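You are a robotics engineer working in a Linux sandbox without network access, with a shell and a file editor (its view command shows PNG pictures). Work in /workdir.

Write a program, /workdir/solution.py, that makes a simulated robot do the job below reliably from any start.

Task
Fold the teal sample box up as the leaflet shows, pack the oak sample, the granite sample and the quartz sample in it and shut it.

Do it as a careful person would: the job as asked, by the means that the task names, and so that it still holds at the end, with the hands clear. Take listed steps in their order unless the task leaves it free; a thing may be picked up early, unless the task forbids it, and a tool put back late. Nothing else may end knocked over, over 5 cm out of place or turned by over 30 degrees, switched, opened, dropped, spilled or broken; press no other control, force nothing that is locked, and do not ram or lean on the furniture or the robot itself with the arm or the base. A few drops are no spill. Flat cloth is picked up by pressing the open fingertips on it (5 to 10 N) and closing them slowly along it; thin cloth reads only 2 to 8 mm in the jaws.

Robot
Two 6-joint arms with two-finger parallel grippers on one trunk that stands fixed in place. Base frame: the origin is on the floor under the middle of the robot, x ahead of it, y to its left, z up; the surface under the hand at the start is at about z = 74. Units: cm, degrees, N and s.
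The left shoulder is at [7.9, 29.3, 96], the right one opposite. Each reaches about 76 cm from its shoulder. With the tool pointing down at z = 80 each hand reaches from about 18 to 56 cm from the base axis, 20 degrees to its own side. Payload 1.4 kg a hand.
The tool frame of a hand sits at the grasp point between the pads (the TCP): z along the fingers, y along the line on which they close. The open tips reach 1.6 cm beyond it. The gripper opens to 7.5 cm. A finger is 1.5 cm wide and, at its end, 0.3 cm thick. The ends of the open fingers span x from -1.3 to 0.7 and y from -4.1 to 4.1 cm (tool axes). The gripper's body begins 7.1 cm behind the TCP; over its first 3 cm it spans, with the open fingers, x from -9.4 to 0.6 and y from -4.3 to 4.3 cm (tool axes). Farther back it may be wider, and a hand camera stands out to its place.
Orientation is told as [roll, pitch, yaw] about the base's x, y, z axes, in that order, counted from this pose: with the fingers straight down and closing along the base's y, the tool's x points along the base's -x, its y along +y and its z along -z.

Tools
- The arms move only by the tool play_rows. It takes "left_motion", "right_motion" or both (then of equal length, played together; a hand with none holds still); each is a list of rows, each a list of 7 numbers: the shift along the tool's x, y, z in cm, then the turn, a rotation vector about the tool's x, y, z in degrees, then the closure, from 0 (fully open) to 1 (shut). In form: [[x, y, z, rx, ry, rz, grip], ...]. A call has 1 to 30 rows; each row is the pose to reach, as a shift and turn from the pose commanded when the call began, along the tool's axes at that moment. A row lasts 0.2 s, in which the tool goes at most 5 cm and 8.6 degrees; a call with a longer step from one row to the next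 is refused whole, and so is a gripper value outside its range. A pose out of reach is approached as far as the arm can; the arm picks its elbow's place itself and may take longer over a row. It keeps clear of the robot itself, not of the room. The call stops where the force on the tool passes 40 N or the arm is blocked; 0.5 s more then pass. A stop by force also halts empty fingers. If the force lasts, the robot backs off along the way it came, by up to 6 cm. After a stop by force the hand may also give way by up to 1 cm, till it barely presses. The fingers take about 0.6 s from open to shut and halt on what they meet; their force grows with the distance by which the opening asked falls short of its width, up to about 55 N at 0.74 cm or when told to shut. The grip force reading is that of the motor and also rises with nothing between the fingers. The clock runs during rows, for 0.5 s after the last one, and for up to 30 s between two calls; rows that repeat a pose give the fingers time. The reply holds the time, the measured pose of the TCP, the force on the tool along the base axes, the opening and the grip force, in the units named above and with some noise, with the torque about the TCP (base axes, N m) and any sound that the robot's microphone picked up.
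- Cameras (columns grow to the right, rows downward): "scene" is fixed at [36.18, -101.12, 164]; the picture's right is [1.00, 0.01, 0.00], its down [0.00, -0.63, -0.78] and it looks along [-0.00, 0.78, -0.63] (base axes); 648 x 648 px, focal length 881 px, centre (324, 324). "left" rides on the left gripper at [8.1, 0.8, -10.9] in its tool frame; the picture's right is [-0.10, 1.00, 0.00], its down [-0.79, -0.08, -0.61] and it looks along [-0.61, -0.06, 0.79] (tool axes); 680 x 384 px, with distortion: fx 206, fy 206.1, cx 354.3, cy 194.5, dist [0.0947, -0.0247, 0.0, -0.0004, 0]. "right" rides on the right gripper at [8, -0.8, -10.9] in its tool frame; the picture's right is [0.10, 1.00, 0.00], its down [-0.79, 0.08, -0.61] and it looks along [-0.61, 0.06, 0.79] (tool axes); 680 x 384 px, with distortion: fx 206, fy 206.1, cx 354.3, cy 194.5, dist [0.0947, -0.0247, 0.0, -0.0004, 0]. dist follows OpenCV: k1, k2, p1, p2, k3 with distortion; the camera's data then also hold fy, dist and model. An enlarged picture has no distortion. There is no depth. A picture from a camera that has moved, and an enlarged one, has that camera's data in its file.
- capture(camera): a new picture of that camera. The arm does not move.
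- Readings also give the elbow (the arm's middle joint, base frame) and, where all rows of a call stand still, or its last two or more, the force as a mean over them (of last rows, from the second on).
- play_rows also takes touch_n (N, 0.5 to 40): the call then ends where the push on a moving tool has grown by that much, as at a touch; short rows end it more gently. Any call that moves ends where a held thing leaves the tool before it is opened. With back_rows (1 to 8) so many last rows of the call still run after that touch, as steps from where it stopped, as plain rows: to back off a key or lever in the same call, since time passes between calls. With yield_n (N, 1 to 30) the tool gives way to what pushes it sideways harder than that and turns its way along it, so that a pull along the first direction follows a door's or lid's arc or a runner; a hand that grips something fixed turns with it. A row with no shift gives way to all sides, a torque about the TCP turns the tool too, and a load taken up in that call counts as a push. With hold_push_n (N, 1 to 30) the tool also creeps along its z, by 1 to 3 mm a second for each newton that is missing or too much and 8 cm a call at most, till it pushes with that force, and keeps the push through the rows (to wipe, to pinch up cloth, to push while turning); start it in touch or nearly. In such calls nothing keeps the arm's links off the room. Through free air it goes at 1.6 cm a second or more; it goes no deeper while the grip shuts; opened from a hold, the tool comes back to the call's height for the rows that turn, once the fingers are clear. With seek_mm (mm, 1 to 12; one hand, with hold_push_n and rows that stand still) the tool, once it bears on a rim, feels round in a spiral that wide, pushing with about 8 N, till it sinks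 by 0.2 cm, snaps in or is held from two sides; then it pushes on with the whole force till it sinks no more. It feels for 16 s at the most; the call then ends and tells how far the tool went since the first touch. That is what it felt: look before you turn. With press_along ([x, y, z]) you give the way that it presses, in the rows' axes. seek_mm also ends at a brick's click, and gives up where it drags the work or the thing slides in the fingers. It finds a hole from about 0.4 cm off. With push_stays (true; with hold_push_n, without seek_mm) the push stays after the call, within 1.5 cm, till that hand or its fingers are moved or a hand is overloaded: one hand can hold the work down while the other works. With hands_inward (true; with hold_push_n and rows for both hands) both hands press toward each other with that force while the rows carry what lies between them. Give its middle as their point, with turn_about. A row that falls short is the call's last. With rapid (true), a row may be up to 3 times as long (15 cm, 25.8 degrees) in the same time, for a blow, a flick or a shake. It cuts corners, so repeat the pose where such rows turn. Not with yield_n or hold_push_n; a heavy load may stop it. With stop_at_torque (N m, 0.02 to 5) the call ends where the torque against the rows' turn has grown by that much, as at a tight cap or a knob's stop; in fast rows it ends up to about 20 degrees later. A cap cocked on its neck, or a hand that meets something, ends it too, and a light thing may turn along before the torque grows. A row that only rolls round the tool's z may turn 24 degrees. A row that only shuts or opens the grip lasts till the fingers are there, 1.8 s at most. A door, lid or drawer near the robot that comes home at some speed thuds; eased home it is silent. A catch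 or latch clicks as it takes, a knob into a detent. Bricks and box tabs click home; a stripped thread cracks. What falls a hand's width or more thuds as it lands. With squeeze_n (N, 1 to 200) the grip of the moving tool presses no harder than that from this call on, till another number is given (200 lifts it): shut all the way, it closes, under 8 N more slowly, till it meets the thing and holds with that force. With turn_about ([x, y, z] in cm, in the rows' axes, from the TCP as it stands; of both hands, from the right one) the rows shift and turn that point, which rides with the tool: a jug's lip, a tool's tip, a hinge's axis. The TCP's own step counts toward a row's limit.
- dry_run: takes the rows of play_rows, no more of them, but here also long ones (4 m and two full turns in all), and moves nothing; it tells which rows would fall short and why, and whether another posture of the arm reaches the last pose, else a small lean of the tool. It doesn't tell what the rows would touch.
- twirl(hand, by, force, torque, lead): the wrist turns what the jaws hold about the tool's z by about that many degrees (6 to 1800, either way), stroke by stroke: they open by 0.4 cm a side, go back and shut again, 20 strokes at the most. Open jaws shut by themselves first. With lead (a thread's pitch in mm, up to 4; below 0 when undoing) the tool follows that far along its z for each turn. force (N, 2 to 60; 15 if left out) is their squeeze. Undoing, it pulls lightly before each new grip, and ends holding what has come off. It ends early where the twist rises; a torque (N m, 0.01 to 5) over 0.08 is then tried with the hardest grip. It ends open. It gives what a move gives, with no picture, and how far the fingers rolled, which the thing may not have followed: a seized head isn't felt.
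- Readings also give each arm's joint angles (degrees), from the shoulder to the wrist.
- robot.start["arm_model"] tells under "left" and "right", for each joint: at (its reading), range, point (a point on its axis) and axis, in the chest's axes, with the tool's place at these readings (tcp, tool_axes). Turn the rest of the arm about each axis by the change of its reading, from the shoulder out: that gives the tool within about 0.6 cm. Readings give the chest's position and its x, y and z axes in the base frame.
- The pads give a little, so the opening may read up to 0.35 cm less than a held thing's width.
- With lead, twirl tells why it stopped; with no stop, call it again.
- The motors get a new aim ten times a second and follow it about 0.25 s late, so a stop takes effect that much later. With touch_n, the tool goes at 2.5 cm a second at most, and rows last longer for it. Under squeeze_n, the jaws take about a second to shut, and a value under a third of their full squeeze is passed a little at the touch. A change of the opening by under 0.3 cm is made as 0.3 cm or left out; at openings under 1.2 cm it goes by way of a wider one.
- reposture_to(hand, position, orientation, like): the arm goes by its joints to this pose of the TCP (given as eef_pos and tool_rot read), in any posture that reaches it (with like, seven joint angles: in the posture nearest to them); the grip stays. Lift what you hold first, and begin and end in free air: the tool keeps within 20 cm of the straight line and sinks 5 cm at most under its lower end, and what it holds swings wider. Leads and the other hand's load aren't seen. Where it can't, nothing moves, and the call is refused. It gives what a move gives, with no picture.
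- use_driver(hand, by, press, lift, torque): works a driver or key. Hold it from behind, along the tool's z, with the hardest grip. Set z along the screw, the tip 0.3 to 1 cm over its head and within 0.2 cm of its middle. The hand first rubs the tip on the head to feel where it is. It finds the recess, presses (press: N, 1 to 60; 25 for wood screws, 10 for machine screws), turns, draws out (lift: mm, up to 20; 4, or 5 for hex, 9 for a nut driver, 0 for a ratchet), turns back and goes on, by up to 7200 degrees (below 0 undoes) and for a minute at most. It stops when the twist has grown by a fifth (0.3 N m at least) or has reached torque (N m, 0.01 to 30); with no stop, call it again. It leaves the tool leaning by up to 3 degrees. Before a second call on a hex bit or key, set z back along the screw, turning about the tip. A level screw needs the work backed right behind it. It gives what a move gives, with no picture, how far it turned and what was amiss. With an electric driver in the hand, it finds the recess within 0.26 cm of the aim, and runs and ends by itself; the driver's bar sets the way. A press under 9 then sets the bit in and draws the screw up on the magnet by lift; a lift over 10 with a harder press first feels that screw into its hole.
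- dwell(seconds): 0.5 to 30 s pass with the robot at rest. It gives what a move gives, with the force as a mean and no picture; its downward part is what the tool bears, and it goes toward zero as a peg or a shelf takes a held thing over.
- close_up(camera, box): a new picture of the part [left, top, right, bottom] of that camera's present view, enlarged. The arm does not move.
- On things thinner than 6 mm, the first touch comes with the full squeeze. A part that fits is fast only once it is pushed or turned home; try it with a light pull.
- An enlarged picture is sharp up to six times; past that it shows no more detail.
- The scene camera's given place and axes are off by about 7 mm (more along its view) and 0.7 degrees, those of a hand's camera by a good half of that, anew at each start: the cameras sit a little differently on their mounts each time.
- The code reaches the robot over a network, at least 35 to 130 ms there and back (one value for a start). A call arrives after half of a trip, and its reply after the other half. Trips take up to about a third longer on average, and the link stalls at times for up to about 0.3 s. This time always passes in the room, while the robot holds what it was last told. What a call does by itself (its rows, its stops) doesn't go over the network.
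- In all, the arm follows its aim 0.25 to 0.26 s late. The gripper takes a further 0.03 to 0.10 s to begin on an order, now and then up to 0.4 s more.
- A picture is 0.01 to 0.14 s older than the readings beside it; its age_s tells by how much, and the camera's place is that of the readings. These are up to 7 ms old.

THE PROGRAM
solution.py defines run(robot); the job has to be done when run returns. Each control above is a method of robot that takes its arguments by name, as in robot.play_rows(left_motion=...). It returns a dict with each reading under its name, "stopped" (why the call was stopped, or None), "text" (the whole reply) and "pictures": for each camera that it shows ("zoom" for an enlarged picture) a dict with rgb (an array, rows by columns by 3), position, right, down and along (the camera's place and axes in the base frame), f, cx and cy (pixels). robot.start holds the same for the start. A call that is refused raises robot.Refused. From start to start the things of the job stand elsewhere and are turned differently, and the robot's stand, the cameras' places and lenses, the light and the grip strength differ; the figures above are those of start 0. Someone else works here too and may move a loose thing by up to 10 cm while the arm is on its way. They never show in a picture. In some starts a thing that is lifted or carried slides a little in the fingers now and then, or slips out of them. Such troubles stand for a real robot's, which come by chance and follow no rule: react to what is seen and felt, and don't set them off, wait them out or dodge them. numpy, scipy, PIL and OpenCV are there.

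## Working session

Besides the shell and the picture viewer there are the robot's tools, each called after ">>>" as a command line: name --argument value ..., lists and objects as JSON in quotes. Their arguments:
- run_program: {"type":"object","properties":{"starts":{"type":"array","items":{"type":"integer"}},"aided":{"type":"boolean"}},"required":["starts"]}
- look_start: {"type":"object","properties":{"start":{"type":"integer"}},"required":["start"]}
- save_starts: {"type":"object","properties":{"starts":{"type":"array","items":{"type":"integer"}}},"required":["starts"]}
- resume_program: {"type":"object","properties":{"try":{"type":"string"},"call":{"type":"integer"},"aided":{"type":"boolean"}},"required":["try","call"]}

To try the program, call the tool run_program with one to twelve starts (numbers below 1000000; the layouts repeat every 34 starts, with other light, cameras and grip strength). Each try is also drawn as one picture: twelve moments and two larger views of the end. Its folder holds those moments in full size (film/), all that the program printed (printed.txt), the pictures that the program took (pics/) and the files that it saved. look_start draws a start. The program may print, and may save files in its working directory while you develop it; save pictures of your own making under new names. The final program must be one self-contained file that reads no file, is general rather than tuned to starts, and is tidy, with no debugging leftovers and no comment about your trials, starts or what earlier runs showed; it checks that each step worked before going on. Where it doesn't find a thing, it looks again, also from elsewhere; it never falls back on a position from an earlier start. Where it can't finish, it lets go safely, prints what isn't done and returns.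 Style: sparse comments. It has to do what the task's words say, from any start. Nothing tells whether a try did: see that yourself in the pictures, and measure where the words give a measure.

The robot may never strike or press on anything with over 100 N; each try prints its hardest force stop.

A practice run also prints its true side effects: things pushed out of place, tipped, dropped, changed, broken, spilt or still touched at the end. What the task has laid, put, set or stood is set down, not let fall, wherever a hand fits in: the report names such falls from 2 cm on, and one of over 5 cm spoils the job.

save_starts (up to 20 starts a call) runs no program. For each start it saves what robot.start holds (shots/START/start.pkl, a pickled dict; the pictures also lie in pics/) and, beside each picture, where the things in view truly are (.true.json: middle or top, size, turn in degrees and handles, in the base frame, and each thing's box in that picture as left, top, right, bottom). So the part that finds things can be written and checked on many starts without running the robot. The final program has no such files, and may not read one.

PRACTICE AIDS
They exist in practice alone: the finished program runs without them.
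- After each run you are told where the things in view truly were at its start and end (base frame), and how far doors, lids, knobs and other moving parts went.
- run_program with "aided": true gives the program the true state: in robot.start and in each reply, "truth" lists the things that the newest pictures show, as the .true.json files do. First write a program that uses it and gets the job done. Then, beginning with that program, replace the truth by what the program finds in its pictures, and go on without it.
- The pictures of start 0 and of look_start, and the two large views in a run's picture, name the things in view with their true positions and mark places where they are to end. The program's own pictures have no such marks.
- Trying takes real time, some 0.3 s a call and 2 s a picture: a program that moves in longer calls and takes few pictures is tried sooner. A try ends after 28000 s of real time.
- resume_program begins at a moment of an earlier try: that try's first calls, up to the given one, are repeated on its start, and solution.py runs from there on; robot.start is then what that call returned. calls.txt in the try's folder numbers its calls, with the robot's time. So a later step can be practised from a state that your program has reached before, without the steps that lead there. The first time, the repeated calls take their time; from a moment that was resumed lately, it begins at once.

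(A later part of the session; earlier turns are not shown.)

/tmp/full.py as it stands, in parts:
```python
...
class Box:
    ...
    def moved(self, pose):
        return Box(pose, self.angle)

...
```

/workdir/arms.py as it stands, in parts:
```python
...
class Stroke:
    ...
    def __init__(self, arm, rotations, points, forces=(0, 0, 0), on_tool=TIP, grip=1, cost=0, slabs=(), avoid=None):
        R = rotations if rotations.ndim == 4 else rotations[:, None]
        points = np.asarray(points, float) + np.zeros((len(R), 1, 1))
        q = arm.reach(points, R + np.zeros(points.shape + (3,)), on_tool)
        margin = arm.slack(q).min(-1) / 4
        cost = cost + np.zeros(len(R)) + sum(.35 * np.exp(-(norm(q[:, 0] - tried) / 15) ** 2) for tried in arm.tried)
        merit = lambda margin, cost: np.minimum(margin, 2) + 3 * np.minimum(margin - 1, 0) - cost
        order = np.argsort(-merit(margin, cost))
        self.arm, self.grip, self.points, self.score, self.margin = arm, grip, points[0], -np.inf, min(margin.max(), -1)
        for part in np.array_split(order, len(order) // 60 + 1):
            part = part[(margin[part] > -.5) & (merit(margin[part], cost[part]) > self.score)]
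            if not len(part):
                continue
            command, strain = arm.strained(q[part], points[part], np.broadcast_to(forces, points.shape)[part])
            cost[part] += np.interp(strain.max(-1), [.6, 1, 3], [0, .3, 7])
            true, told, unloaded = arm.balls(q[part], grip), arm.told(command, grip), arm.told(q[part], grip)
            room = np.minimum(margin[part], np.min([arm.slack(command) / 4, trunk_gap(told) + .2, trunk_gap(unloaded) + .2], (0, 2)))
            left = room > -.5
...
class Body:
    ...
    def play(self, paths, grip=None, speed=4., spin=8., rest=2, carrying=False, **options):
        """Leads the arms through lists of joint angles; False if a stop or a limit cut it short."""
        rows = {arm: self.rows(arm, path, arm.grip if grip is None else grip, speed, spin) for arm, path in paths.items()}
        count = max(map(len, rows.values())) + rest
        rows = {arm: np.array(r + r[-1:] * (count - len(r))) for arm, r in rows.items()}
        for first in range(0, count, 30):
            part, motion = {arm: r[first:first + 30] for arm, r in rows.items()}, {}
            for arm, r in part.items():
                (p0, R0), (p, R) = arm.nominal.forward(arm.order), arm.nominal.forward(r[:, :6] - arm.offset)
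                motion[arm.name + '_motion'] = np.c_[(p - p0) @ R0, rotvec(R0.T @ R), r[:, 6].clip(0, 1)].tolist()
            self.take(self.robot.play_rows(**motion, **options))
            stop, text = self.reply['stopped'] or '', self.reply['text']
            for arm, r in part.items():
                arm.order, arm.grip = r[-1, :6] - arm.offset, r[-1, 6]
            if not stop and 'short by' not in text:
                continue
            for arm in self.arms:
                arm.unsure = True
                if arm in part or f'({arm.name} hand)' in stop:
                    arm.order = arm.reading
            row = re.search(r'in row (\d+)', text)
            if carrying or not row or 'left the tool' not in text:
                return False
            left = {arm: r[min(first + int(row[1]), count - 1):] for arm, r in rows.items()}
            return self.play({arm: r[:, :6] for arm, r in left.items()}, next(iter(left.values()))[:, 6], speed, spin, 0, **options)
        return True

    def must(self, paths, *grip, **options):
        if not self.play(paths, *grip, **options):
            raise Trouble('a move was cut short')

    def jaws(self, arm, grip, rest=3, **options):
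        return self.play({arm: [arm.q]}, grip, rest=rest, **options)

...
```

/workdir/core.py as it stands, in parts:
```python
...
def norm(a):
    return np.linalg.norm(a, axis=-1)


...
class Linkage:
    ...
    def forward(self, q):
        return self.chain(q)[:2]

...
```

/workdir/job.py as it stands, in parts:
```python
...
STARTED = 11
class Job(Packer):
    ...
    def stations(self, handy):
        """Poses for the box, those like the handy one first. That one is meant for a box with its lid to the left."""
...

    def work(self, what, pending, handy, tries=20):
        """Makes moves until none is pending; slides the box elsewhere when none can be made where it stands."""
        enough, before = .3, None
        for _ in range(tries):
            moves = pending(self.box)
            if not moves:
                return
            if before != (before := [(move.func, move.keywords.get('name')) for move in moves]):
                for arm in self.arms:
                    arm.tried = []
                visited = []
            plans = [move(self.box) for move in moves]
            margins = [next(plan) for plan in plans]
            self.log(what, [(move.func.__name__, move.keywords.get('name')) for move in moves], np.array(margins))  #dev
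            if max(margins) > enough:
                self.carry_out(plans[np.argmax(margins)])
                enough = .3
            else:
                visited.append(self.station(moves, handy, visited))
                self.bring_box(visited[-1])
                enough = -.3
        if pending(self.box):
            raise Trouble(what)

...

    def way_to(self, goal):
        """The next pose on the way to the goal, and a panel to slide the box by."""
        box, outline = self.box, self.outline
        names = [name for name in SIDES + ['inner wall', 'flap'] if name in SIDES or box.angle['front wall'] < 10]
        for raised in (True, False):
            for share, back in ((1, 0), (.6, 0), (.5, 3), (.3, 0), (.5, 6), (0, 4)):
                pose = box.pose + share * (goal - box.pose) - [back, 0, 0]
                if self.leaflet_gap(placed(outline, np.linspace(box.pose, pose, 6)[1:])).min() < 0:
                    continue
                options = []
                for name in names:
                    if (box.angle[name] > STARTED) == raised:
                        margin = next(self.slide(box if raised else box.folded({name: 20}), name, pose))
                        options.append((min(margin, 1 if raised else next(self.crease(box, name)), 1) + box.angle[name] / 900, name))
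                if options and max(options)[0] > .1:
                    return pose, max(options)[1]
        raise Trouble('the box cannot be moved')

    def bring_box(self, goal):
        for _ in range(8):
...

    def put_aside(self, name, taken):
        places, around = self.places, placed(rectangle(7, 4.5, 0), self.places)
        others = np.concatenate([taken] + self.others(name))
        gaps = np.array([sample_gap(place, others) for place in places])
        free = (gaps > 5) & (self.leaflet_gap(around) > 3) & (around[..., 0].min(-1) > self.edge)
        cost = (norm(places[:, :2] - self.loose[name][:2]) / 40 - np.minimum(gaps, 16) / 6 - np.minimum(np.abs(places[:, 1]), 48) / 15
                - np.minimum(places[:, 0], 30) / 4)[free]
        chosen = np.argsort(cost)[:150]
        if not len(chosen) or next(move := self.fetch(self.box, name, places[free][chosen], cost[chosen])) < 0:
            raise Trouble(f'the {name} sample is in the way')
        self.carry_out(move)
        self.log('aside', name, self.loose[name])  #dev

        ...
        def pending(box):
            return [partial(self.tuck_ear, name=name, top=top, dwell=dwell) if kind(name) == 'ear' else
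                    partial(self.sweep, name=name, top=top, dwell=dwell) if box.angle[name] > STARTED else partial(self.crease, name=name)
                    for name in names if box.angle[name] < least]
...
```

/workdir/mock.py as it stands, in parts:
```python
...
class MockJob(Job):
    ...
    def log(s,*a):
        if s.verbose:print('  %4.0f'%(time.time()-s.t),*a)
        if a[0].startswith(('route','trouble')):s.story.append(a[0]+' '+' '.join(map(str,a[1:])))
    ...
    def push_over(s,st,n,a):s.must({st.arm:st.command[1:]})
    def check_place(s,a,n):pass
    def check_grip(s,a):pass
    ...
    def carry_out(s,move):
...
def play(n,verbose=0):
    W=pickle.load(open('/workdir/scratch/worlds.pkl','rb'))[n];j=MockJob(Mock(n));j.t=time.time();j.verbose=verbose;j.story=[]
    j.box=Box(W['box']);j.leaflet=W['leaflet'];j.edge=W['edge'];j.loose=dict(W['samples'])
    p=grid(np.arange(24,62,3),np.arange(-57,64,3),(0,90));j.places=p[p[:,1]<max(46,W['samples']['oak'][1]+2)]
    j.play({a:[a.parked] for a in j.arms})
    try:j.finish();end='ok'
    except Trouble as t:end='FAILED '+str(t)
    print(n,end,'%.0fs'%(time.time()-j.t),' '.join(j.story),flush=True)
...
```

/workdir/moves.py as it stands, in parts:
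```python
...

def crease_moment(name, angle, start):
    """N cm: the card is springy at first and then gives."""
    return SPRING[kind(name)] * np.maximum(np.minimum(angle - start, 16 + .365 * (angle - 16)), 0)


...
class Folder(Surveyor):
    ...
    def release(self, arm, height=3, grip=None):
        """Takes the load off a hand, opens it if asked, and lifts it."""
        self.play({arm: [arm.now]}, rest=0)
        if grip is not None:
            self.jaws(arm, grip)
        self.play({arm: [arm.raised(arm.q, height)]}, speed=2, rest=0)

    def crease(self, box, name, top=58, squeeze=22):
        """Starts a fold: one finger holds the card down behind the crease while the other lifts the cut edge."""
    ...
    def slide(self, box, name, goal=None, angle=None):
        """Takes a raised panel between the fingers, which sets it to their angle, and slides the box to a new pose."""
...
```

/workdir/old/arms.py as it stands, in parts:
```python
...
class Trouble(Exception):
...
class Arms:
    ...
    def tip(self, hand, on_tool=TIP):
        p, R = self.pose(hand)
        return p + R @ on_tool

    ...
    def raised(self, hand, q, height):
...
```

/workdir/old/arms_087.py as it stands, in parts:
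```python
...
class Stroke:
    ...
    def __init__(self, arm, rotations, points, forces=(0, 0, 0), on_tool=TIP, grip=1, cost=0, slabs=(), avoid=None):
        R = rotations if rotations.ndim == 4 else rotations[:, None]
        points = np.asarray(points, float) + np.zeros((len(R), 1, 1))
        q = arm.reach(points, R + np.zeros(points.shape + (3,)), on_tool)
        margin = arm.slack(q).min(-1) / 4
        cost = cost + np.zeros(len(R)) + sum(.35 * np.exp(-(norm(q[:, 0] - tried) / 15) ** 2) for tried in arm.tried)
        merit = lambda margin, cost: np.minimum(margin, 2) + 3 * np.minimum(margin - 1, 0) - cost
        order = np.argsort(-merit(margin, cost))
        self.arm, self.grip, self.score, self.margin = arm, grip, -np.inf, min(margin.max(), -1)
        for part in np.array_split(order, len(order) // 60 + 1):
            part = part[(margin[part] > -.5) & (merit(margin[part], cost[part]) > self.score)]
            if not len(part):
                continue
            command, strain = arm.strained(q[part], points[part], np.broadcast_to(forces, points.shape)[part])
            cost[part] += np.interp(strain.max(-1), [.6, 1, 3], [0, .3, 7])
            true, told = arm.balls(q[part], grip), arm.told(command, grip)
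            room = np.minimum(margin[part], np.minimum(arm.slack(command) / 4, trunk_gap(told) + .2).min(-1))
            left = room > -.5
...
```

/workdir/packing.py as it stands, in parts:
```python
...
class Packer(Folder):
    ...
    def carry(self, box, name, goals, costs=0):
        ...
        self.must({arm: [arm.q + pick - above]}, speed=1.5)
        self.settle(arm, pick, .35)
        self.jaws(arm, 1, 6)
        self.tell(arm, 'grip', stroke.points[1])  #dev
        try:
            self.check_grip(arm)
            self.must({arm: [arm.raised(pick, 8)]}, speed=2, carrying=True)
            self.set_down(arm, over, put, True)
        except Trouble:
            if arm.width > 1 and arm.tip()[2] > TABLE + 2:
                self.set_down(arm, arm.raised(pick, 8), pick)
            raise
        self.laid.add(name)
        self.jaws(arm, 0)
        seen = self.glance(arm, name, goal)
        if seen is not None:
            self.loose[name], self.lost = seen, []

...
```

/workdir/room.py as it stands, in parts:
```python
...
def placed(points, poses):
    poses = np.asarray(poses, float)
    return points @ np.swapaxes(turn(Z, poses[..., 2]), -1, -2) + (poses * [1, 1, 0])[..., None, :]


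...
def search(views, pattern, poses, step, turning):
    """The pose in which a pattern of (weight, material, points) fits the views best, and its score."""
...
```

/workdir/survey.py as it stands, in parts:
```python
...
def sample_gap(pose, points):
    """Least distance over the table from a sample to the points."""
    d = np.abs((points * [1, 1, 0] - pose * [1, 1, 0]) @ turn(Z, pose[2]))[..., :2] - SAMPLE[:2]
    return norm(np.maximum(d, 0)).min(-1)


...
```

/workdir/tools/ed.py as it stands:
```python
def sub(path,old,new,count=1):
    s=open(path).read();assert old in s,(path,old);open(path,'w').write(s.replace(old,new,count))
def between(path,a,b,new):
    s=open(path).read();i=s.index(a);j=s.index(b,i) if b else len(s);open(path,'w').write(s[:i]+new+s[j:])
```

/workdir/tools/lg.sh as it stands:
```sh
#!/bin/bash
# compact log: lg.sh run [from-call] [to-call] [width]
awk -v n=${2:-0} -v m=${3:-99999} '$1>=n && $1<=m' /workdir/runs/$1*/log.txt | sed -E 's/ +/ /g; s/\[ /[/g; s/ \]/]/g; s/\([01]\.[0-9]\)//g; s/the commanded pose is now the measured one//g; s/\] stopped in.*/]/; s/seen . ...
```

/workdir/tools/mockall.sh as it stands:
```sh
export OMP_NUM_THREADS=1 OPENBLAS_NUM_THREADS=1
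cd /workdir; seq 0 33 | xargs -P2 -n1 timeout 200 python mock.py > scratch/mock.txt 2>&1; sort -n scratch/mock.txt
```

>>> run_program --starts '[70,85,86,71]' --aided true

```text
start 70: the program ran to its end; ended at 1338 s after 869 calls; force stops 1, the hardest at 40 N; side effects: none; picture: runs/089_start70/film.png
truly, at the start (base frame, cm): teal sample box middle [38.0, 2.9, 74.1], turned 4.0 degrees; oak sample middle [39.6, 46.0, 75.0], turned 92.0 degrees; teal sample box inside top [37.9, 3.1, 74.3], turned 4.0 degrees; granite sample middle [36.9, -26.3, 75.0], turned 143.0 degrees; quartz sample middle [57.8, -21.0, 75.0], turned -96.0 degrees; teal sample box left front ear middle [26.6, -8.6, 74.1], turned to -0.0 degrees (shut 90.0, open 0.0); teal sample box inner wall middle [39.1, -13.2, 74.1], turned to -0.0 degrees (shut 90.0, open 0.0); teal sample box wall top middle [38.9, -10.4, 74.1], turned to -0.0 degrees (shut 90.0, open 0.0); teal sample box front wall middle [38.7, -7.7, 74.1], turned to -0.0 degrees (shut 90.0, open 0.0); teal sample box left side middle [25.9, 2.1, 74.1], turned to 0.0 degrees (shut 90.0, open 0.0); teal sample box left back ear middle [25.2, 12.6, 74.1], turned to 0.0 degrees (shut 90.0, open 0.0); teal sample box back wall middle [37.2, 13.5, 74.1], turned to -0.0 degrees (shut 90.0, open 0.0); teal sample box left lid wing middle [25.4, 23.2, 74.1], turned to 0.0 degrees (shut 90.0, open 0.0); teal sample box lid middle [36.5, 23.6, 74.1], turned to 0.0 degrees (shut 90.0, open 0.0); teal sample box right front ear middle [50.8, -6.9, 74.1], turned to -0.0 degrees (shut 90.0, open 0.0); teal sample box right back ear middle [49.3, 14.3, 74.1], turned to 0.0 degrees (shut 90.0, open 0.0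)
truly, at the end (base frame, cm): teal sample box middle [34.3, -10.7, 74.1], turned -18.0 degrees; oak sample middle [34.3, -10.5, 75.3], turned -108.0 degrees; teal sample box inside top [34.4, -10.5, 74.3], turned -18.0 degrees; granite sample middle [29.2, -8.7, 75.3], turned -108.0 degrees; quartz sample middle [39.6, -12.0, 75.3], turned -108.0 degrees; teal sample box wall top middle [31.9, -18.1, 79.0], turned to 91.5 degrees (shut 90.0, open 0.0); teal sample box front wall middle [31.7, -18.4, 76.6], turned to 89.4 degrees (shut 90.0, open 0.0); teal sample box inner wall middle [32.0, -17.8, 76.6], turned to 87.7 degrees (shut 90.0, open 0.0); teal sample box right front ear middle [38.2, -20.2, 76.6], turned to 89.6 degrees (shut 90.0, open 0.0); teal sample box lid flap middle [32.1, -17.3, 76.5], turned to 85.2 degrees (shut 90.0, open 0.0); teal sample box left front ear middle [25.5, -16.0, 76.6], turned to 89.6 degrees (shut 90.0, open 0.0); teal sample box lid middle [34.5, -10.0, 78.8], turned to 94.5 degrees (shut 90.0, open 0.0); teal sample box right lid wing middle [43.0, -13.1, 76.9], turned to 95.4 degrees (shut 90.0, open 0.0); teal sample box right side middle [43.5, -13.7, 76.6], turned to 90.2 degrees (shut 90.0, open 0.0); teal sample box left lid wing middle [25.8, -7.3, 76.9], turned to 90.4 degrees (shut 90.0, open 0.0); teal sample box left side middle [25.2, -7.6, 76.6], turned to 89.7 degrees (shut 90.0, open 0.0)
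truly, parts that move: teal sample box left front ear turns from 90 (shut) to 0 (open) degrees: -0 at the start, -78.9 to 172 on the way, 89.6 at the end; teal sample box inner wall turns from 90 (shut) to 0 (open) degrees: -0 at the start, -0 to 109.8 on the way, 87.7 at the end; teal sample box wall top turns from 90 (shut) to 0 (open) degrees: -0 at the start, -0 to 97.7 on the way, 91.5 at the end; teal sample box front wall turns from 90 (shut) to 0 (open) degrees: -0 at the start, -0.1 to 90.9 on the way, 89.4 at the end; teal sample box left side turns from 90 (shut) to 0 (open) degrees: 0 at the start, 0 to 161.3 on the way, 89.7 at the end; teal sample box left back ear turns from 90 (shut) to 0 (open) degrees: 0 at the start, -78.9 to 172 on the way, 89.7 at the end; teal sample box back wall turns from 90 (shut) to 0 (open) degrees: -0 at the start, -0.7 to 90.6 on the way, 87.6 at the end; teal sample box left lid wing turns from 90 (shut) to 0 (open) degrees: 0 at the start, 0 to 172 on the way, 90.4 at the end
<study@53> cr-rs=10 cr-rs=51 sw-rs=91 ca-q (40,0,21) cr-ls=26 sw-ls=94 <sides@240> (38,3,1) tu-lfe=94 tu-rfe=96 <ears@312> cr-iw=19 ro- la- <wall@399> tu-lbe=97 (38,0,-4) [the box cannot be held] tu-rbe=-10 tu-rbe=97 cr-rw=23 sw-rw=97 (35,-8,-16) cr-lw=27 sw-lw=96 cr-f=26 sw-f=73 <folded@663> ca-o [a move was cut short] ca-g ca-g [the quartz sample is not where it was] ca-q ca-q <packed@810> li- sh-

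start 85: the program ran to its end; ended at 181 s after 106 calls; force stops 0; side effects: none; picture: runs/089_start85/film.png
truly, at the start (base frame, cm): teal sample box middle [30.0, -0.3, 74.1], turned 167.0 degrees; oak sample middle [33.1, 30.7, 75.0], turned -88.0 degrees; teal sample box inside top [30.0, -0.5, 74.3], turned 167.0 degrees; granite sample middle [33.9, -54.9, 75.0], turned 175.0 degrees; quartz sample middle [54.7, -50.4, 75.0], turned 96.0 degrees; teal sample box lid flap middle [23.0, -29.8, 74.1], turned to 0.0 degrees (shut 90.0, open 0.0); teal sample box lid middle [25.2, -20.4, 74.1], turned to 0.0 degrees (shut 90.0, open 0.0); teal sample box right side middle [18.2, 2.5, 74.1], turned to 0.0 degrees (shut 90.0, open 0.0); teal sample box back wall middle [27.5, -10.6, 74.1], turned to -0.0 degrees (shut 90.0, open 0.0); teal sample box left lid wing middle [35.9, -23.3, 74.1], turned to 0.0 degrees (shut 90.0, open 0.0); teal sample box front wall middle [32.5, 10.1, 74.1], turned to -0.0 degrees (shut 90.0, open 0.0); teal sample box right back ear middle [15.8, -7.8, 74.1], turned to 0.0 degrees (shut 90.0, open 0.0); teal sample box wall top middle [33.1, 12.8, 74.1], turned to -0.0 degrees (shut 90.0, open 0.0); teal sample box right front ear middle [20.7, 13.0, 74.1], turned to -0.0 degrees (shut 90.0, open 0.0); teal sample box left side middle [41.8, -3.1, 74.1], turned to 0.0 degrees (shut 90.0, open 0.0); teal sample box right lid wing middle [14.3, -18.2, 74.1], turned to 0.0 degrees (shut 90.0, open 0.0)
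truly, at the end (base frame, cm): teal sample box middle [29.4, -0.5, 74.2], turned 167.0 degrees; oak sample middle [33.1, 30.7, 75.0], turned -88.0 degrees; teal sample box inside top [29.4, -0.7, 74.3], turned 167.0 degrees; granite sample middle [33.9, -54.9, 75.0], turned 175.0 degrees; quartz sample middle [54.7, -50.4, 75.0], turned 96.0 degrees; teal sample box left lid wing middle [35.5, -23.5, 74.2], turned to 0.0 degrees (shut 90.0, open 0.0); teal sample box lid flap middle [22.6, -30.1, 74.2], turned to 0.0 degrees (shut 90.0, open 0.0); teal sample box lid middle [24.8, -20.7, 74.2], turned to -0.0 degrees (shut 90.0, open 0.0); teal sample box inner wall middle [33.0, 15.2, 74.2], turned to -0.0 degrees (shut 90.0, open 0.0); teal sample box left back ear middle [38.3, -12.7, 76.7], turned to -41.8 degrees (shut 90.0, open 0.0); teal sample box wall top middle [32.4, 12.5, 74.2], turned to -0.0 degrees (shut 90.0, open 0.0); teal sample box back wall middle [27.0, -10.9, 74.2], turned to 0.0 degrees (shut 90.0, open 0.0); teal sample box front wall middle [31.8, 9.8, 74.2], turned to 0.0 degrees (shut 90.0, open 0.0); teal sample box right front ear middle [20.0, 12.7, 74.2], turned to 0.0 degrees (shut 90.0, open 0.0); teal sample box right lid wing middle [13.9, -18.5, 74.2], turned to 0.0 degrees (shut 90.0, open 0.0); teal sample box left front ear middle [42.8, 6.6, 76.7], turned to -41.8 degrees (shut 90.0, open 0.0)
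truly, parts that move: teal sample box lid flap turns from 90 (shut) to 0 (open) degrees: 0 at the start, 0 to 0 on the way, 0 at the end; teal sample box lid turns from 90 (shut) to 0 (open) degrees: 0 at the start, -0.2 to 0 on the way, -0 at the end; teal sample box right side turns from 90 (shut) to 0 (open) degrees: 0 at the start, 0 to 0 on the way, 0 at the end; teal sample box back wall turns from 90 (shut) to 0 (open) degrees: -0 at the start, -0 to 0.1 on the way, 0 at the end; teal sample box left lid wing turns from 90 (shut) to 0 (open) degrees: 0 at the start, 0 to 0 on the way, 0 at the end; teal sample box front wall turns from 90 (shut) to 0 (open) degrees: -0 at the start, -0 to 0.1 on the way, 0 at the end; teal sample box right back ear turns from 90 (shut) to 0 (open) degrees: 0 at the start, 0 to 0.2 on the way, 0.2 at the end; teal sample box wall top turns from 90 (shut) to 0 (open) degrees: -0 at the start, -0 to -0 on the way, -0 at the end
Traceback (most recent call last):
  File "/workdir/dev.py", line 43, in guard
    try:f()
        ~^^
  File "solution.py", line 4, in <lambda>
    j=Dev(robot);j.guard(lambda:(j.study(),j.mark('study'),j.finish()))
                                                           ~~~~~~~~^^
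  File "/workdir/job.py", line 177, in finish
    self.fold()
    ~~~~~~~~~^^
  File "/workdir/job.py", line 148, in fold
    self.work('raising the sides', self.bends(SIDES, 88.5, 160, 4), (39, 0, 22))
    ~~~~~~~~~^^^^^^^^^^^^^^^^^^^^^^^^^^^^^^^^^^^^^^^^^^^^^^^^^^^^^^^^^^^^^^^^^^^
  File "/workdir/job.py", line 57, in work
    visited.append(self.station(moves, handy, visited))
                   ~~~~~~~~~~~~^^^^^^^^^^^^^^^^^^^^^^^
  File "/workdir/job.py", line 68, in station
    margins = np.array([next(move(self.box.moved(pose))) for move in moves])
                        ~~~~^^^^^^^^^^^^^^^^^^^^^^^^^^^^
  File "/workdir/moves.py", line 116, in crease
    yield min(stroke.margin, on_table(stroke.points[0]))
                                      ^^^^^^^^^^^^^
AttributeError: 'Stroke' object has no attribute 'points'
<study@55> cr-ls=23 sw-ls=93

start 86: the program ran to its end; ended at 88 s after 54 calls; force stops 0; side effects: none; picture: runs/089_start86/film.png
truly, at the start (base frame, cm): teal sample box middle [46.4, 4.6, 74.1], turned -8.0 degrees; oak sample middle [68.5, 42.4, 75.0], turned -97.0 degrees; teal sample box inside top [46.4, 4.8, 74.3], turned -8.0 degrees; granite sample middle [42.6, -19.9, 75.0], turned 170.0 degrees; quartz sample middle [70.6, -18.6, 75.0], turned 112.0 degrees; teal sample box left back ear middle [36.0, 16.8, 74.1], turned to 0.0 degrees (shut 90.0, open 0.0); teal sample box left side middle [34.4, 6.4, 74.1], turned to 0.0 degrees (shut 90.0, open 0.0); teal sample box left lid wing middle [38.5, 27.0, 74.1], turned to 0.0 degrees (shut 90.0, open 0.0); teal sample box left front ear middle [32.9, -4.2, 74.1], turned to -0.0 degrees (shut 90.0, open 0.0); teal sample box back wall middle [48.0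, 15.1, 74.1], turned to -0.0 degrees (shut 90.0, open 0.0); teal sample box lid middle [49.5, 25.1, 74.1], turned to 0.0 degrees (shut 90.0, open 0.0); teal sample box front wall middle [44.9, -5.9, 74.1], turned to -0.0 degrees (shut 90.0, open 0.0); teal sample box wall top middle [44.4, -8.7, 74.1], turned to -0.0 degrees (shut 90.0, open 0.0); teal sample box inner wall middle [44.0, -11.4, 74.1], turned to -0.0 degrees (shut 90.0, open 0.0); teal sample box right back ear middle [59.9, 13.3, 74.1], turned to 0.0 degrees (shut 90.0, open 0.0); teal sample box right side middle [58.4, 2.8, 74.1], turned to 0.0 degrees (shut 90.0, open 0.0)
truly, at the end (base frame, cm): teal sample box middle [46.4, 4.6, 74.1], turned -8.0 degrees; oak sample middle [68.5, 42.4, 75.0], turned -97.0 degrees; teal sample box inside top [46.4, 4.8, 74.3], turned -8.0 degrees; granite sample middle [42.6, -19.9, 75.0], turned 170.0 degrees; quartz sample middle [70.6, -18.6, 75.0], turned 112.0 degrees; teal sample box left lid wing middle [38.5, 27.0, 74.1], turned to 0.0 degrees (shut 90.0, open 0.0); teal sample box left back ear middle [36.0, 16.8, 74.1], turned to 0.0 degrees (shut 90.0, open 0.0); teal sample box lid middle [49.5, 25.1, 74.1], turned to 0.0 degrees (shut 90.0, open 0.0); teal sample box lid flap middle [50.9, 34.7, 74.1], turned to 0.0 degrees (shut 90.0, open 0.0); teal sample box inner wall middle [44.0, -11.4, 74.1], turned to -0.0 degrees (shut 90.0, open 0.0); teal sample box back wall middle [48.0, 15.1, 74.1], turned to -0.0 degrees (shut 90.0, open 0.0); teal sample box left side middle [34.4, 6.4, 74.1], turned to 0.0 degrees (shut 90.0, open 0.0); teal sample box wall top middle [44.4, -8.7, 74.1], turned to -0.0 degrees (shut 90.0, open 0.0); teal sample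 box left front ear middle [32.9, -4.2, 74.1], turned to -0.0 degrees (shut 90.0, open 0.0); teal sample box front wall middle [44.9, -5.9, 74.1], turned to -0.0 degrees (shut 90.0, open 0.0); teal sample box right lid wing middle [60.5, 23.8, 74.1], turned to 0.0 degrees (shut 90.0, open 0.0)
truly, parts that move: teal sample box left back ear turns from 90 (shut) to 0 (open) degrees: 0 at the start, 0 to 0 on the way, 0 at the end; teal sample box left side turns from 90 (shut) to 0 (open) degrees: 0 at the start, 0 to 0 on the way, 0 at the end; teal sample box left lid wing turns from 90 (shut) to 0 (open) degrees: 0 at the start, 0 to 0 on the way, 0 at the end; teal sample box left front ear turns from 90 (shut) to 0 (open) degrees: -0 at the start, -0 to -0 on the way, -0 at the end; teal sample box back wall turns from 90 (shut) to 0 (open) degrees: -0 at the start, -0 to -0 on the way, -0 at the end; teal sample box lid turns from 90 (shut) to 0 (open) degrees: 0 at the start, 0 to 0 on the way, 0 at the end; teal sample box front wall turns from 90 (shut) to 0 (open) degrees: -0 at the start, -0 to -0 on the way, -0 at the end; teal sample box wall top turns from 90 (shut) to 0 (open) degrees: -0 at the start, -0 to -0 on the way, -0 at the end
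Traceback (most recent call last):
  File "/workdir/dev.py", line 43, in guard
    try:f()
        ~^^
  File "solution.py", line 4, in <lambda>
    j=Dev(robot);j.guard(lambda:(j.study(),j.mark('study'),j.finish()))
                                                           ~~~~~~~~^^
  File "/workdir/job.py", line 177, in finish
    self.fold()
    ~~~~~~~~~^^
  File "/workdir/job.py", line 148, in fold
    self.work('raising the sides', self.bends(SIDES, 88.5, 160, 4), (39, 0, 22))
    ~~~~~~~~~^^^^^^^^^^^^^^^^^^^^^^^^^^^^^^^^^^^^^^^^^^^^^^^^^^^^^^^^^^^^^^^^^^^
  File "/workdir/job.py", line 51, in work
    margins = [next(plan) for plan in plans]
               ~~~~^^^^^^
  File "/workdir/moves.py", line 116, in crease
    yield min(stroke.margin, on_table(stroke.points[0]))
                                      ^^^^^^^^^^^^^
AttributeError: 'Stroke' object has no attribute 'points'
<study@54>

start 71: the program ran to its end; ended at 1251 s after 823 calls; force stops 0; side effects: none; picture: runs/089_start71/film.png
truly, at the start (base frame, cm): teal sample box middle [49.7, -4.2, 74.1], turned 133.0 degrees; oak sample middle [54.8, 38.9, 75.0], turned 132.0 degrees; teal sample box inside top [49.6, -4.3, 74.3], turned 133.0 degrees; granite sample middle [45.7, -36.6, 75.0], turned -163.0 degrees; quartz sample middle [61.7, -31.1, 75.0], turned 11.0 degrees; teal sample box lid middle [34.6, -18.4, 74.1], turned to -0.0 degrees (shut 90.0, open 0.0); teal sample box lid flap middle [27.6, -25.0, 74.1], turned to 0.0 degrees (shut 90.0, open 0.0); teal sample box back wall middle [42.0, -11.4, 74.1], turned to -0.0 degrees (shut 90.0, open 0.0); teal sample box left lid wing middle [42.0, -26.6, 74.1], turned to 0.0 degrees (shut 90.0, open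 0.0); teal sample box right lid wing middle [26.8, -10.5, 74.1], turned to 0.0 degrees (shut 90.0, open 0.0); teal sample box right side middle [41.4, 4.7, 74.1], turned to 0.0 degrees (shut 90.0, open 0.0); teal sample box right back ear middle [33.7, -2.6, 74.1], turned to 0.0 degrees (shut 90.0, open 0.0); teal sample box left back ear middle [50.3, -20.2, 74.1], turned to 0.0 degrees (shut 90.0, open 0.0); teal sample box right front ear middle [49.3, 12.0, 74.1], turned to -0.0 degrees (shut 90.0, open 0.0); teal sample box left side middle [58.0, -13.0, 74.1], turned to 0.0 degrees (shut 90.0, open 0.0); teal sample box front wall middle [57.5, 3.1, 74.1], turned to -0.0 degrees (shut 90.0, open 0.0)
truly, at the end (base frame, cm): teal sample box middle [35.2, 6.5, 74.1], turned -154.0 degrees; oak sample middle [34.8, 5.8, 75.3], turned 114.0 degrees; teal sample box inside top [35.3, 6.3, 74.3], turned -154.0 degrees; granite sample middle [30.3, 3.7, 75.3], turned 117.0 degrees; quartz sample middle [39.8, 8.6, 75.3], turned 116.0 degrees; teal sample box wall top middle [31.7, 13.5, 79.0], turned to 90.8 degrees (shut 90.0, open 0.0); teal sample box front wall middle [31.5, 13.8, 76.6], turned to 89.4 degrees (shut 90.0, open 0.0); teal sample box inner wall middle [31.8, 13.2, 76.6], turned to 88.4 degrees (shut 90.0, open 0.0); teal sample box lid flap middle [32.0, 12.8, 76.5], turned to 85.2 degrees (shut 90.0, open 0.0); teal sample box right front ear middle [25.7, 10.5, 76.6], turned to 89.6 degrees (shut 90.0, open 0.0); teal sample box lid middle [35.5, 5.9, 78.8], turned to 94.5 degrees (shut 90.0, open 0.0); teal sample box left side middle [43.8, 10.8, 76.6], turned to 89.7 degrees (shut 90.0, open 0.0); teal sample box left lid wing middle [43.5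, 10.1, 76.9], turned to 93.5 degrees (shut 90.0, open 0.0); teal sample box right back ear middle [32.5, -3.6, 76.6], turned to 89.7 degrees (shut 90.0, open 0.0); teal sample box right lid wing middle [27.1, 2.0, 76.9], turned to 89.5 degrees (shut 90.0, open 0.0); teal sample box right side middle [26.5, 2.2, 76.6], turned to 89.7 degrees (shut 90.0, open 0.0)
truly, parts that move: teal sample box lid turns from 90 (shut) to 0 (open) degrees: -0 at the start, -0.3 to 94.9 on the way, 94.5 at the end; teal sample box lid flap turns from 90 (shut) to 0 (open) degrees: 0 at the start, 0 to 137.9 on the way, 85.2 at the end; teal sample box back wall turns from 90 (shut) to 0 (open) degrees: -0 at the start, -0.3 to 90.6 on the way, 87.6 at the end; teal sample box left lid wing turns from 90 (shut) to 0 (open) degrees: 0 at the start, 0 to 172 on the way, 93.5 at the end; teal sample box right lid wing turns from 90 (shut) to 0 (open) degrees: 0 at the start, 0 to 168.1 on the way, 89.5 at the end; teal sample box right side turns from 90 (shut) to 0 (open) degrees: 0 at the start, 0 to 160.3 on the way, 89.7 at the end; teal sample box right back ear turns from 90 (shut) to 0 (open) degrees: 0 at the start, -76.6 to 172 on the way, 89.7 at the end; teal sample box left back ear turns from 90 (shut) to 0 (open) degrees: 0 at the start, -61.9 to 172 on the way, 94.1 at the end
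<study@53> cr-ls=23 sw-ls=93 cr-rs=25 sw-rs=93 <sides@162> ca-g (38,0,180) tu-lfe=94 ca-q (41,-0,187) tu-rfe=93 <ears@305> cr-iw=23 ro- la- <wall@387> tu-rbe=96 tu-lbe=96 cr-lw=10 cr-lw=31 sw-lw=95 (35,5,205) cr-rw=27 sw-rw=91 cr-f=26 sw-f=74 <folded@636> [the oak sample is not where it was] ca-o ca-o [the granite sample is not where it was] ca-g ca-g ca-q <packed@766> li- sh-
```

```bash
cd /workdir; python - <<'E'
import sys;sys.path.insert(0,'tools')
from ed import *
sub('arms.py','''        self.arm, self.grip, self.score, self.margin = arm, grip, -np.inf, min(margin.max(), -1)
''','''        self.arm, self.grip, self.points, self.score, self.margin = arm, grip, points[0], -np.inf, min(margin.max(), -1)
''')
E
F='s/ ls [0-9]+ rs [0-9]+ lfe [0-9]+ rfe [0-9]+//; s/ fw [0-9]+ wt [0-9]+ iw [0-9]+//; s/leaflet.*//'
tools/lg.sh 089_start70 53 100 170 | sed -E "$F" | grep -v raising; echo ...; tools/lg.sh 089_start70 436 475 230 | sed -E "$F"; echo ...; tools/lg.sh 089_start70 663 812 170 | sed -E "$F" | grep -v "seen\|packing the"
```

```text
53 study 0.70 [38.2 3.2 4.3] [0.8 0.1 0.7 -2.4 2. 0.3 -0.4 0.4 0.2 0. -0. -0.1 0.6 0.2 0.2] [0.1 0.6 -0. -2.6 -0.9 -0.2 -0.5 -0.1 0.5 -0.2 0.6 0.2 0.2 -0.1 -0.]
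53 samples {'oak': ((1.3072395788906719), ([39.4, 46. , 89.7])), 'granite': ((1.4131246402666013), ([37.3, -26.1, 143.8])), 'quartz': ((1.5816450739428045), ([58.3, -20.6
64 landed l tip [49.7 9.8 74.5] rpy [-1. -0. -86.] F [0.2 -0.2 0.6] w 7.50 [0.4 -0.2 0.3]
69 bear l tip [48.7 9.8 73.6] rpy [-3. -0. -86.] F [9.5 -0.5 27.3] w 7.44 [-0.5 -0.2 -0.5] [-0.5 -0.2 -1.] cop -3.9
70 clamp l tip [48.4 9.7 73.6] rpy [-4. -0. -86.] F [6.8 0.2 27.5] w 6.38 19.8
71 rolled l tip [46.8 9.6 74.9] rpy [40. -0. -87.] F [4.3 0.3 9.1] w 2.49
81 seen TRUE [37.4 2.8 4.] rs 11
90 landed l tip [48.8 10.5 74.1] rpy [-2. 5. -86.] F [-1.8 0.8 1.5] w 7.48 [0.1 -0.1 -0.1]
95 bear l tip [48.1 10.3 73.6] rpy [-3. 6. -86.] F [7. 0.3 27.4] w 7.46 [-0.5 -0.2 -0.6] [-0.6 -0.2 -1.] cop -3.2
96 clamp l tip [48. 10.3 73.6] rpy [-3. 6. -86.] F [5.8 0.9 27.1] w 6.14 17.3
97 rolled l tip [47. 10.4 75.6] rpy [44. 4. -82.] F [3.4 0.8 17.6] w 4.18
...
440 seen TRUE [37.8 0.1 -4.] lbe 96 rbe -10
440 turning the back ears in [('tuck_ear', 'right back ear')] [0.2]
447 !! ["right hand : row 7 (row 7: the arm would meet the robot's body; short by 0.6 cm and 1.0 degrees)"] None [0.7, -0.7, -0.5] [0.6, 1.7, 18.1]
448 !! ["right hand : row 1 (row 1: the arm would meet the robot's body; short by 1.5 cm and 3.0 degrees)"] None [1.5, 0.0, -0.1] [1.1, 0.9, 18.8]
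449 !! ["right hand : row 1 (row 1: the arm would meet the robot's body; short by 1.4 cm and 2.0 degrees)"] None [1.3, 0.2, -0.6] [0.6, 0.0, 19.0]
449 trouble: the box cannot be held
453 !! ['right hand : row 10 (row 10: joint 4 at its end (1 is at the shoulder); short by 0.3 cm and 0.0 degrees)'] None [1.1, 0.0, 0.8] [-1.0, 1.1, 0.5]
462 seen TRUE [35.8 -9.6 2.] lbe 96 rbe -10
462 turning the back ears in [('tuck_ear', 'right back ear')] [1.2]
470 hold r tip [31.2 2.6 74.3] rpy [1. 20. 135.] F [1.1 -1.1 19.3] w 7.50 [31.5 2.6 74.3]
473 swept l tip [44.2 -4.1 77.6] rpy [-8. -23. -59.] F [-0.5 2.1 1.8] w 0.00 [41.9 -3.9 76.2] [-4.4 1.8 0.1]
473 hold r tip [31.2 2.6 74.3] rpy [1. 20. 135.] F [-0.1 0.2 21.] w 7.50
474 TRUE [35.8 -9.6 2.] lbe 95 rbe 172
...
679 samples {'oak': ((1.289263492534827), ([39.6, 46.2, 95.8])), 'granite': ((1.4327661527741402), ([37.2, -26.1, 145.5])), 'quartz': ((1.5768312209197517), ([54.1, -44.6
682 glance 1.50 oak [39.6 46.3 92.1] [0.2 0. 3.7] [39.6, 46.0, 75.0]
684 grip l tip [39.7 46.2 74.7] rpy [-0. -10. 96.] F [0.3 0.1 1.1] w 4.55 [39.6 46.2 74.7]
694 put l tip [34.9 -9.9 75.2] rpy [0. -10. -108.] F [0.5 -0.2 8.1] w 4.55 [34.9 -9.9 74.9]
699 glance 1.47 oak [34.7 -10.5 73.4] [0.6 0. 1.] [34.5, -10.3, 75.3]
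710 glance 1.51 granite [37.4 -26.1 143.8] [0.1 0.1 1.8] [36.9, -26.3, 75.0]
712 grip r tip [37.1 -26.2 74.5] rpy [-0. 0. -35.] F [-0.2 -0.5 1.5] w 4.60 [37.2 -26.1 74.7]
713 !! ['stopped in row 7 (right hand): the held thing left the tool; ']
718 !! ['stopped in row 3 (right hand): the force on the tool passed its limit at 40 N (the readings are from after the stop); ']
718 trouble: a move was cut short
745 samples {'granite': ((1.4201976829786422), ([37.5, -26.1, 141.2]))} 
748 glance 1.52 granite [37.6 -26.1 141.4] [0.1 0. 0.3] [37.1, -26.2, 75.0]
750 grip r tip [37.5 -26.1 74.7] rpy [0. 0. -39.] F [0.5 -0.1 1.7] w 4.58 [37.5 -26.1 74.7]
758 put r tip [29.7 -8.1 75.] rpy [-0. -0. 73.] F [-0. -0.7 8.9] w 4.58 [29.7 -8.2 74.9]
763 glance 1.32 granite [29.7 -8.1 72.1] [0.1 0. 0.3] [29.3, -8.4, 75.3]
773 glance 1.43 quartz [55.6 -38.2 90.3] [6.4 1.5 0.5] [55.2, -38.0, 75.0]
773 trouble: the quartz sample is not where it was
786 glance 1.58 quartz [55.8 -38.1 90.3] [0.1 0.2 0.] [55.2, -38.0, 75.0]
788 grip r tip [55.5 -38.2 74.6] rpy [-0. 0. -90.] F [-0.8 0.1 0.7] w 4.58 [55.6 -38.2 74.7]
798 put r tip [40.2 -11.2 75.2] rpy [-0. -0. 73.] F [-0.3 0.2 7.2] w 4.58 [40.1 -11.5 74.9]
803 glance 1.20 quartz [40.1 -11.4 71.7] [0.1 0. 0.8] [39.8, -11.7, 75.3]
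810 shutting the lid [('lift_lid', None)] [1.7]
```

```bash
cd /workdir; F='s/ ls [0-9]+ rs [0-9]+ lfe [0-9]+ rfe [0-9]+//; s/ fw [0-9]+ wt [0-9]+ iw [0-9]+//; s/leaflet.*//'; tools/lg.sh 089_start71 636 770 200 | sed -E "$F" | grep -v "seen\|packing the"; grep -h "route gap" runs/089*/log.txt | tr '\n' ';'
```

```text
652 samples {'oak': ((1.2762986684529254), ([53.8, 38.8, 139.])), 'granite': ((1.3906486065184473), ([41.9, -53.5, 1.5])), 'quartz': ((1.5764810479780111), ([60.6, -44.5, 0.7]))} 
656 glance 1.46 oak [54.3 39.7 130.8] [0.2 1. 8.2] [54.8, 38.9, 75.0]
656 trouble: the oak sample is not where it was
670 glance 1.47 oak [54.1 39.7 131.9] [0.2 0.1 1.1] [54.8, 38.9, 75.0]
672 grip l tip [54.1 39.6 74.4] rpy [-0. -10. -49.] F [-0.7 -0.3 0.1] w 4.56 [54.3 39.7 74.7]
680 put l tip [34.8 6. 74.7] rpy [0. -10. -64.] F [-0.6 0.6 7.6] w 4.56 [34.8 6.2 74.9]
685 glance 1.45 oak [34.7 5.4 296.7] [0.8 0.4 0.7] [35.1, 5.5, 75.3]
695 glance 1.35 granite [37.6 -56.7 -1.7] [4.3 3.1 3.2] [38.3, -56.7, 75.0]
695 trouble: the granite sample is not where it was
709 glance 1.48 granite [37.6 -56.8 1.6] [0. 0.2 3.3] [38.3, -56.7, 75.0]
715 grip r tip [37.4 -56.6 74.5] rpy [0. 1. -2.] F [0.2 0.3 -0.1] w 4.59 [37.6 -56.7 74.7]
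725 put r tip [29.8 4.1 74.9] rpy [0. 0. -64.] F [-0.6 -1.5 6.] w 4.59 [29.8 3.9 74.9]
730 glance 1.34 granite [30. 3.6 299.4] [0.4 0. 3.3] [30.3, 3.4, 75.3]
740 glance 1.52 quartz [60.4 -45.1 -0.5] [0.2 0.6 1.3] [61.1, -45.0, 75.0]
743 grip r tip [60.5 -44.6 74.6] rpy [-0. -30. 1.] F [0.2 0.1 1.] w 4.59 [60.6 -44.5 74.7]
754 put r tip [39.7 9. 75.2] rpy [-0. -30. 117.] F [0.2 -1.8 3.5] w 4.59 [39.5 8.6 74.9]
759 glance 1.35 quartz [39.3 9.9 301.1] [1.2 0.4 4.8] [40.0, 8.5, 75.3]
766 shutting the lid [('lift_lid', None)] [3.6]
589 route gap 0.3;803 route gap -0.1;
```

```bash
cd /workdir; cat runs/0[6-8]*/log.txt | grep '!!' | sed -E "s/^[0-9]+ +!! //; s/\] (None|stopped).*//; s/[0-9]+(\.[0-9]+)?/N/g; s/left|right/S/g" | sort | uniq -c | sort -rn | cut -c1-230 | head -20; sed -n '447,454p' runs/089_start70/calls.txt | tr '\n' ';'; awk '$1>=440 && $1<=447' runs/089_start70/log.txt | grep confirm
```

```text
     32 ['stopped in row N (S hand): the held thing S the tool; the commanded pose is now the measured one'
     26 ['S hand out of reach, approached as far as the arm can: row N (row N: the arm would meet the other arm; short by N cm and N degrees)'
     25 ['stopped in row N (S hand): the arm was blocked (hand on something outside); the commanded pose is now the measured one'
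     14 ["S hand out of reach, approached as far as the arm can: row N (row N: the arm would meet the robot's body; short by N cm and N degrees)"
     12 ['heard: click, click'
      6 ['stopped in row N (S hand): the force on the tool passed its limit at N N (the readings are from after the stop); the commanded pose is now the measured one'
      3 ['stopped in row N (S hand): the arm was blocked; the commanded pose is now the measured one'
      1 ['stopped in row N (S hand): the force on the tool passed its limit at N N (the readings are from after the stop) (hand on the other arm); the commanded pose is now th'
      1 ['stopped in row N (S hand): the arm was blocked (hand on the other arm); the commanded pose is now the measured one'
      1 ['S hand out of reach, approached as far as the arm can: row N (row N: joint N at its end (N is at the shoulder); short by N cm and N degrees)'
447 710.1 s play_rows;448 711.0 s play_rows;449 711.8 s play_rows;450 712.6 s play_rows;451 714.0 s play_rows;452 715.3 s play_rows;453 717.9 s play_rows;454 719.4 s play_rows;443 confirm 0.85 [-0.  -0.2 -0.1]
```

```bash
cd /workdir; python - <<'E'
import sys;sys.path.insert(0,'tools')
from ed import *
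between('arms.py','''            stop, text = self.reply['stopped'] or '', self.reply['text']''','''            row = re.search(r'in row''','''            stop, text = self.reply['stopped'] or '', self.reply['text']
            for arm, r in part.items():
                arm.order, arm.grip = self.reached(arm, np.r_[[arm.order], r[:, :6] - arm.offset], text), r[-1, 6]
            if not stop and 'short by' not in text:
                continue
            for arm in self.arms:
                arm.unsure = True
                if stop and arm in part or f'({arm.name} hand)' in stop:
                    arm.order = arm.reading
''')
sub('arms.py','''    def must(self''','''    def reached(self, arm, orders, text):
        """Where the command has got to, if a row fell short."""
        short = re.search(r'(\\w+) hand .*row (\\d+): .*short by ([\\d.]+) cm', text)
        if not short:
            return orders[-1]
        before, last = orders[int(short[2]) - 1:][:2]
        step = norm(arm.nominal.forward(last)[0] - arm.nominal.forward(before)[0])
        return last + (before - last) * min(float(short[3]) / (step + .01), 1) * (short[1] == arm.name)

    def must(self''')
between('moves.py','''        self.play({arm: [arm.raised(arm.q, height)]}, speed=2, rest=0)

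    def crease''','''    def crease''','''        goal = arm.tip()[2] + height
        for _ in range(3):
            self.play({arm: [arm.raised(arm.q, goal - arm.tip()[2])]}, speed=2, rest=0)
            if not arm.unsure or norm(arm.tip() - arm.tip(q=arm.q)) < 1.5:
                return
            arm.order = arm.reading

''')
sub('packing.py','''        except Trouble:
            if arm.width > 1 and''','''        except Trouble:
            self.jaws(arm, 1, 6)
            if arm.width > 1 and''')
between('job.py','''    def work(self''','''    def way_to''','''    def work(self, what, pending, handy):
        """Makes moves until none is pending; slides the box elsewhere when none can be made well where it stands."""
        before = None
        for _ in range(20):
            moves = pending(self.box)
            if not moves:
                return
            if before != (before := [(move.func, move.keywords.get('name')) for move in moves]):
                enough, visited = .5, []
                for arm in self.arms:
                    arm.tried = []
            plans = [move(self.box) for move in moves]
            margins = [next(plan) for plan in plans]
            self.log(what, [(move.func.__name__, move.keywords.get('name')) for move in moves], np.array(margins))  #dev
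            if max(margins) <= enough:
                promise, pose = self.station(moves, handy, visited)
                enough = max(min(.5, promise - .3) - .1 * len(visited), -.3)
            if max(margins) > enough:
                self.carry_out(plans[np.argmax(margins)])
            elif pose is None:
                raise Trouble(f'{what}: no place was found for it')
            else:
                visited.append(pose)
                self.bring_box(pose)
        if pending(self.box):
            raise Trouble(what)

    def station(self, moves, handy, visited):
        """The margin that the best untried pose of the box promises, and that pose."""
        found = []
        for pose in self.stations(handy)[:500]:
            if any(np.allclose(pose, old) for old in visited):
                continue
            margins = np.array([next(move(self.box.moved(pose))) for move in moves])
            if found or margins.max() > -.1:
                found.append((min(margins.max(), 1.2) + .3 * (margins > .7).sum() - .02 * len(found), margins.max(), pose))
            if len(found) > (5 if any(f[0] > 1.3 for f in found) else 60):
                break
        self.log('station', *max(found, key=lambda f: f[0], default=[]), len(found))  #dev
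        return max(found, key=lambda f: f[0], default=(0, -1, None))[1:]

''')
between('job.py','''        raise Trouble('the box cannot be moved')

    def bring_box''','''    def put_aside''','''        return None, None

    def bring_box(self, goal):
        for _ in range(10):
            pose, name = self.way_to(goal)
            if name is None:
                return
            path = placed(self.outline, np.r_[np.linspace(self.box.pose, pose, 6), [goal]])
            in_way = [sample for sample, at in self.loose.items() if sample_gap(at, path[1:-1]).min() < 1 or sample_gap(at, path[-1]) < 3]
            self.log('bring', pose, name, in_way)  #dev
            if in_way:
                self.put_aside(in_way[0], path.reshape(-1, 3))
                continue
            move = self.slide(self.box, name, pose) if self.box.angle[name] > STARTED else self.crease(self.box, name)
            next(move)
            self.carry_out(move)
            if norm((self.box.pose - goal) / [1, 1.5, 4]) < 1.5:
                return

''')
E
python - <<'E'
import re
t="right hand out of reach, approached as far as the arm can: row 7 (row 7: the arm would meet the robot's body; short by 0.6 cm and 1.0 degrees)"
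print(re.search(r'(\w+) hand .*row (\d+): .*short by ([\d.]+) cm', 'clock: 3\n'+t).groups())
E
sed -i 's/timeout 200/timeout 900/' tools/mockall.sh; sed -i "s/    def check_place(s,a,n):pass/    def check_place(s,a,n):pass/" mock.py; time bash tools/mockall.sh > /dev/null; sort -n scratch/mock.txt | sed -E 's/trouble: the finger slid off the [a-z]+ sample//g' | awk '{printf "%s %s %s; ", $1,$2,$3}'; grep -o "route[^ ]* route gap [-0-9.]*\|route gap [-0-9.]*\|![a-z]* slack [-0-9]* trunk [-0-9.]*" scratch/mock.txt | sort | uniq -c
```

```text
('right', '7', '0.6')
Still running in the background as job /tmp/bash_jobs.1000/b15d2cf9464c (pid 13942).
```

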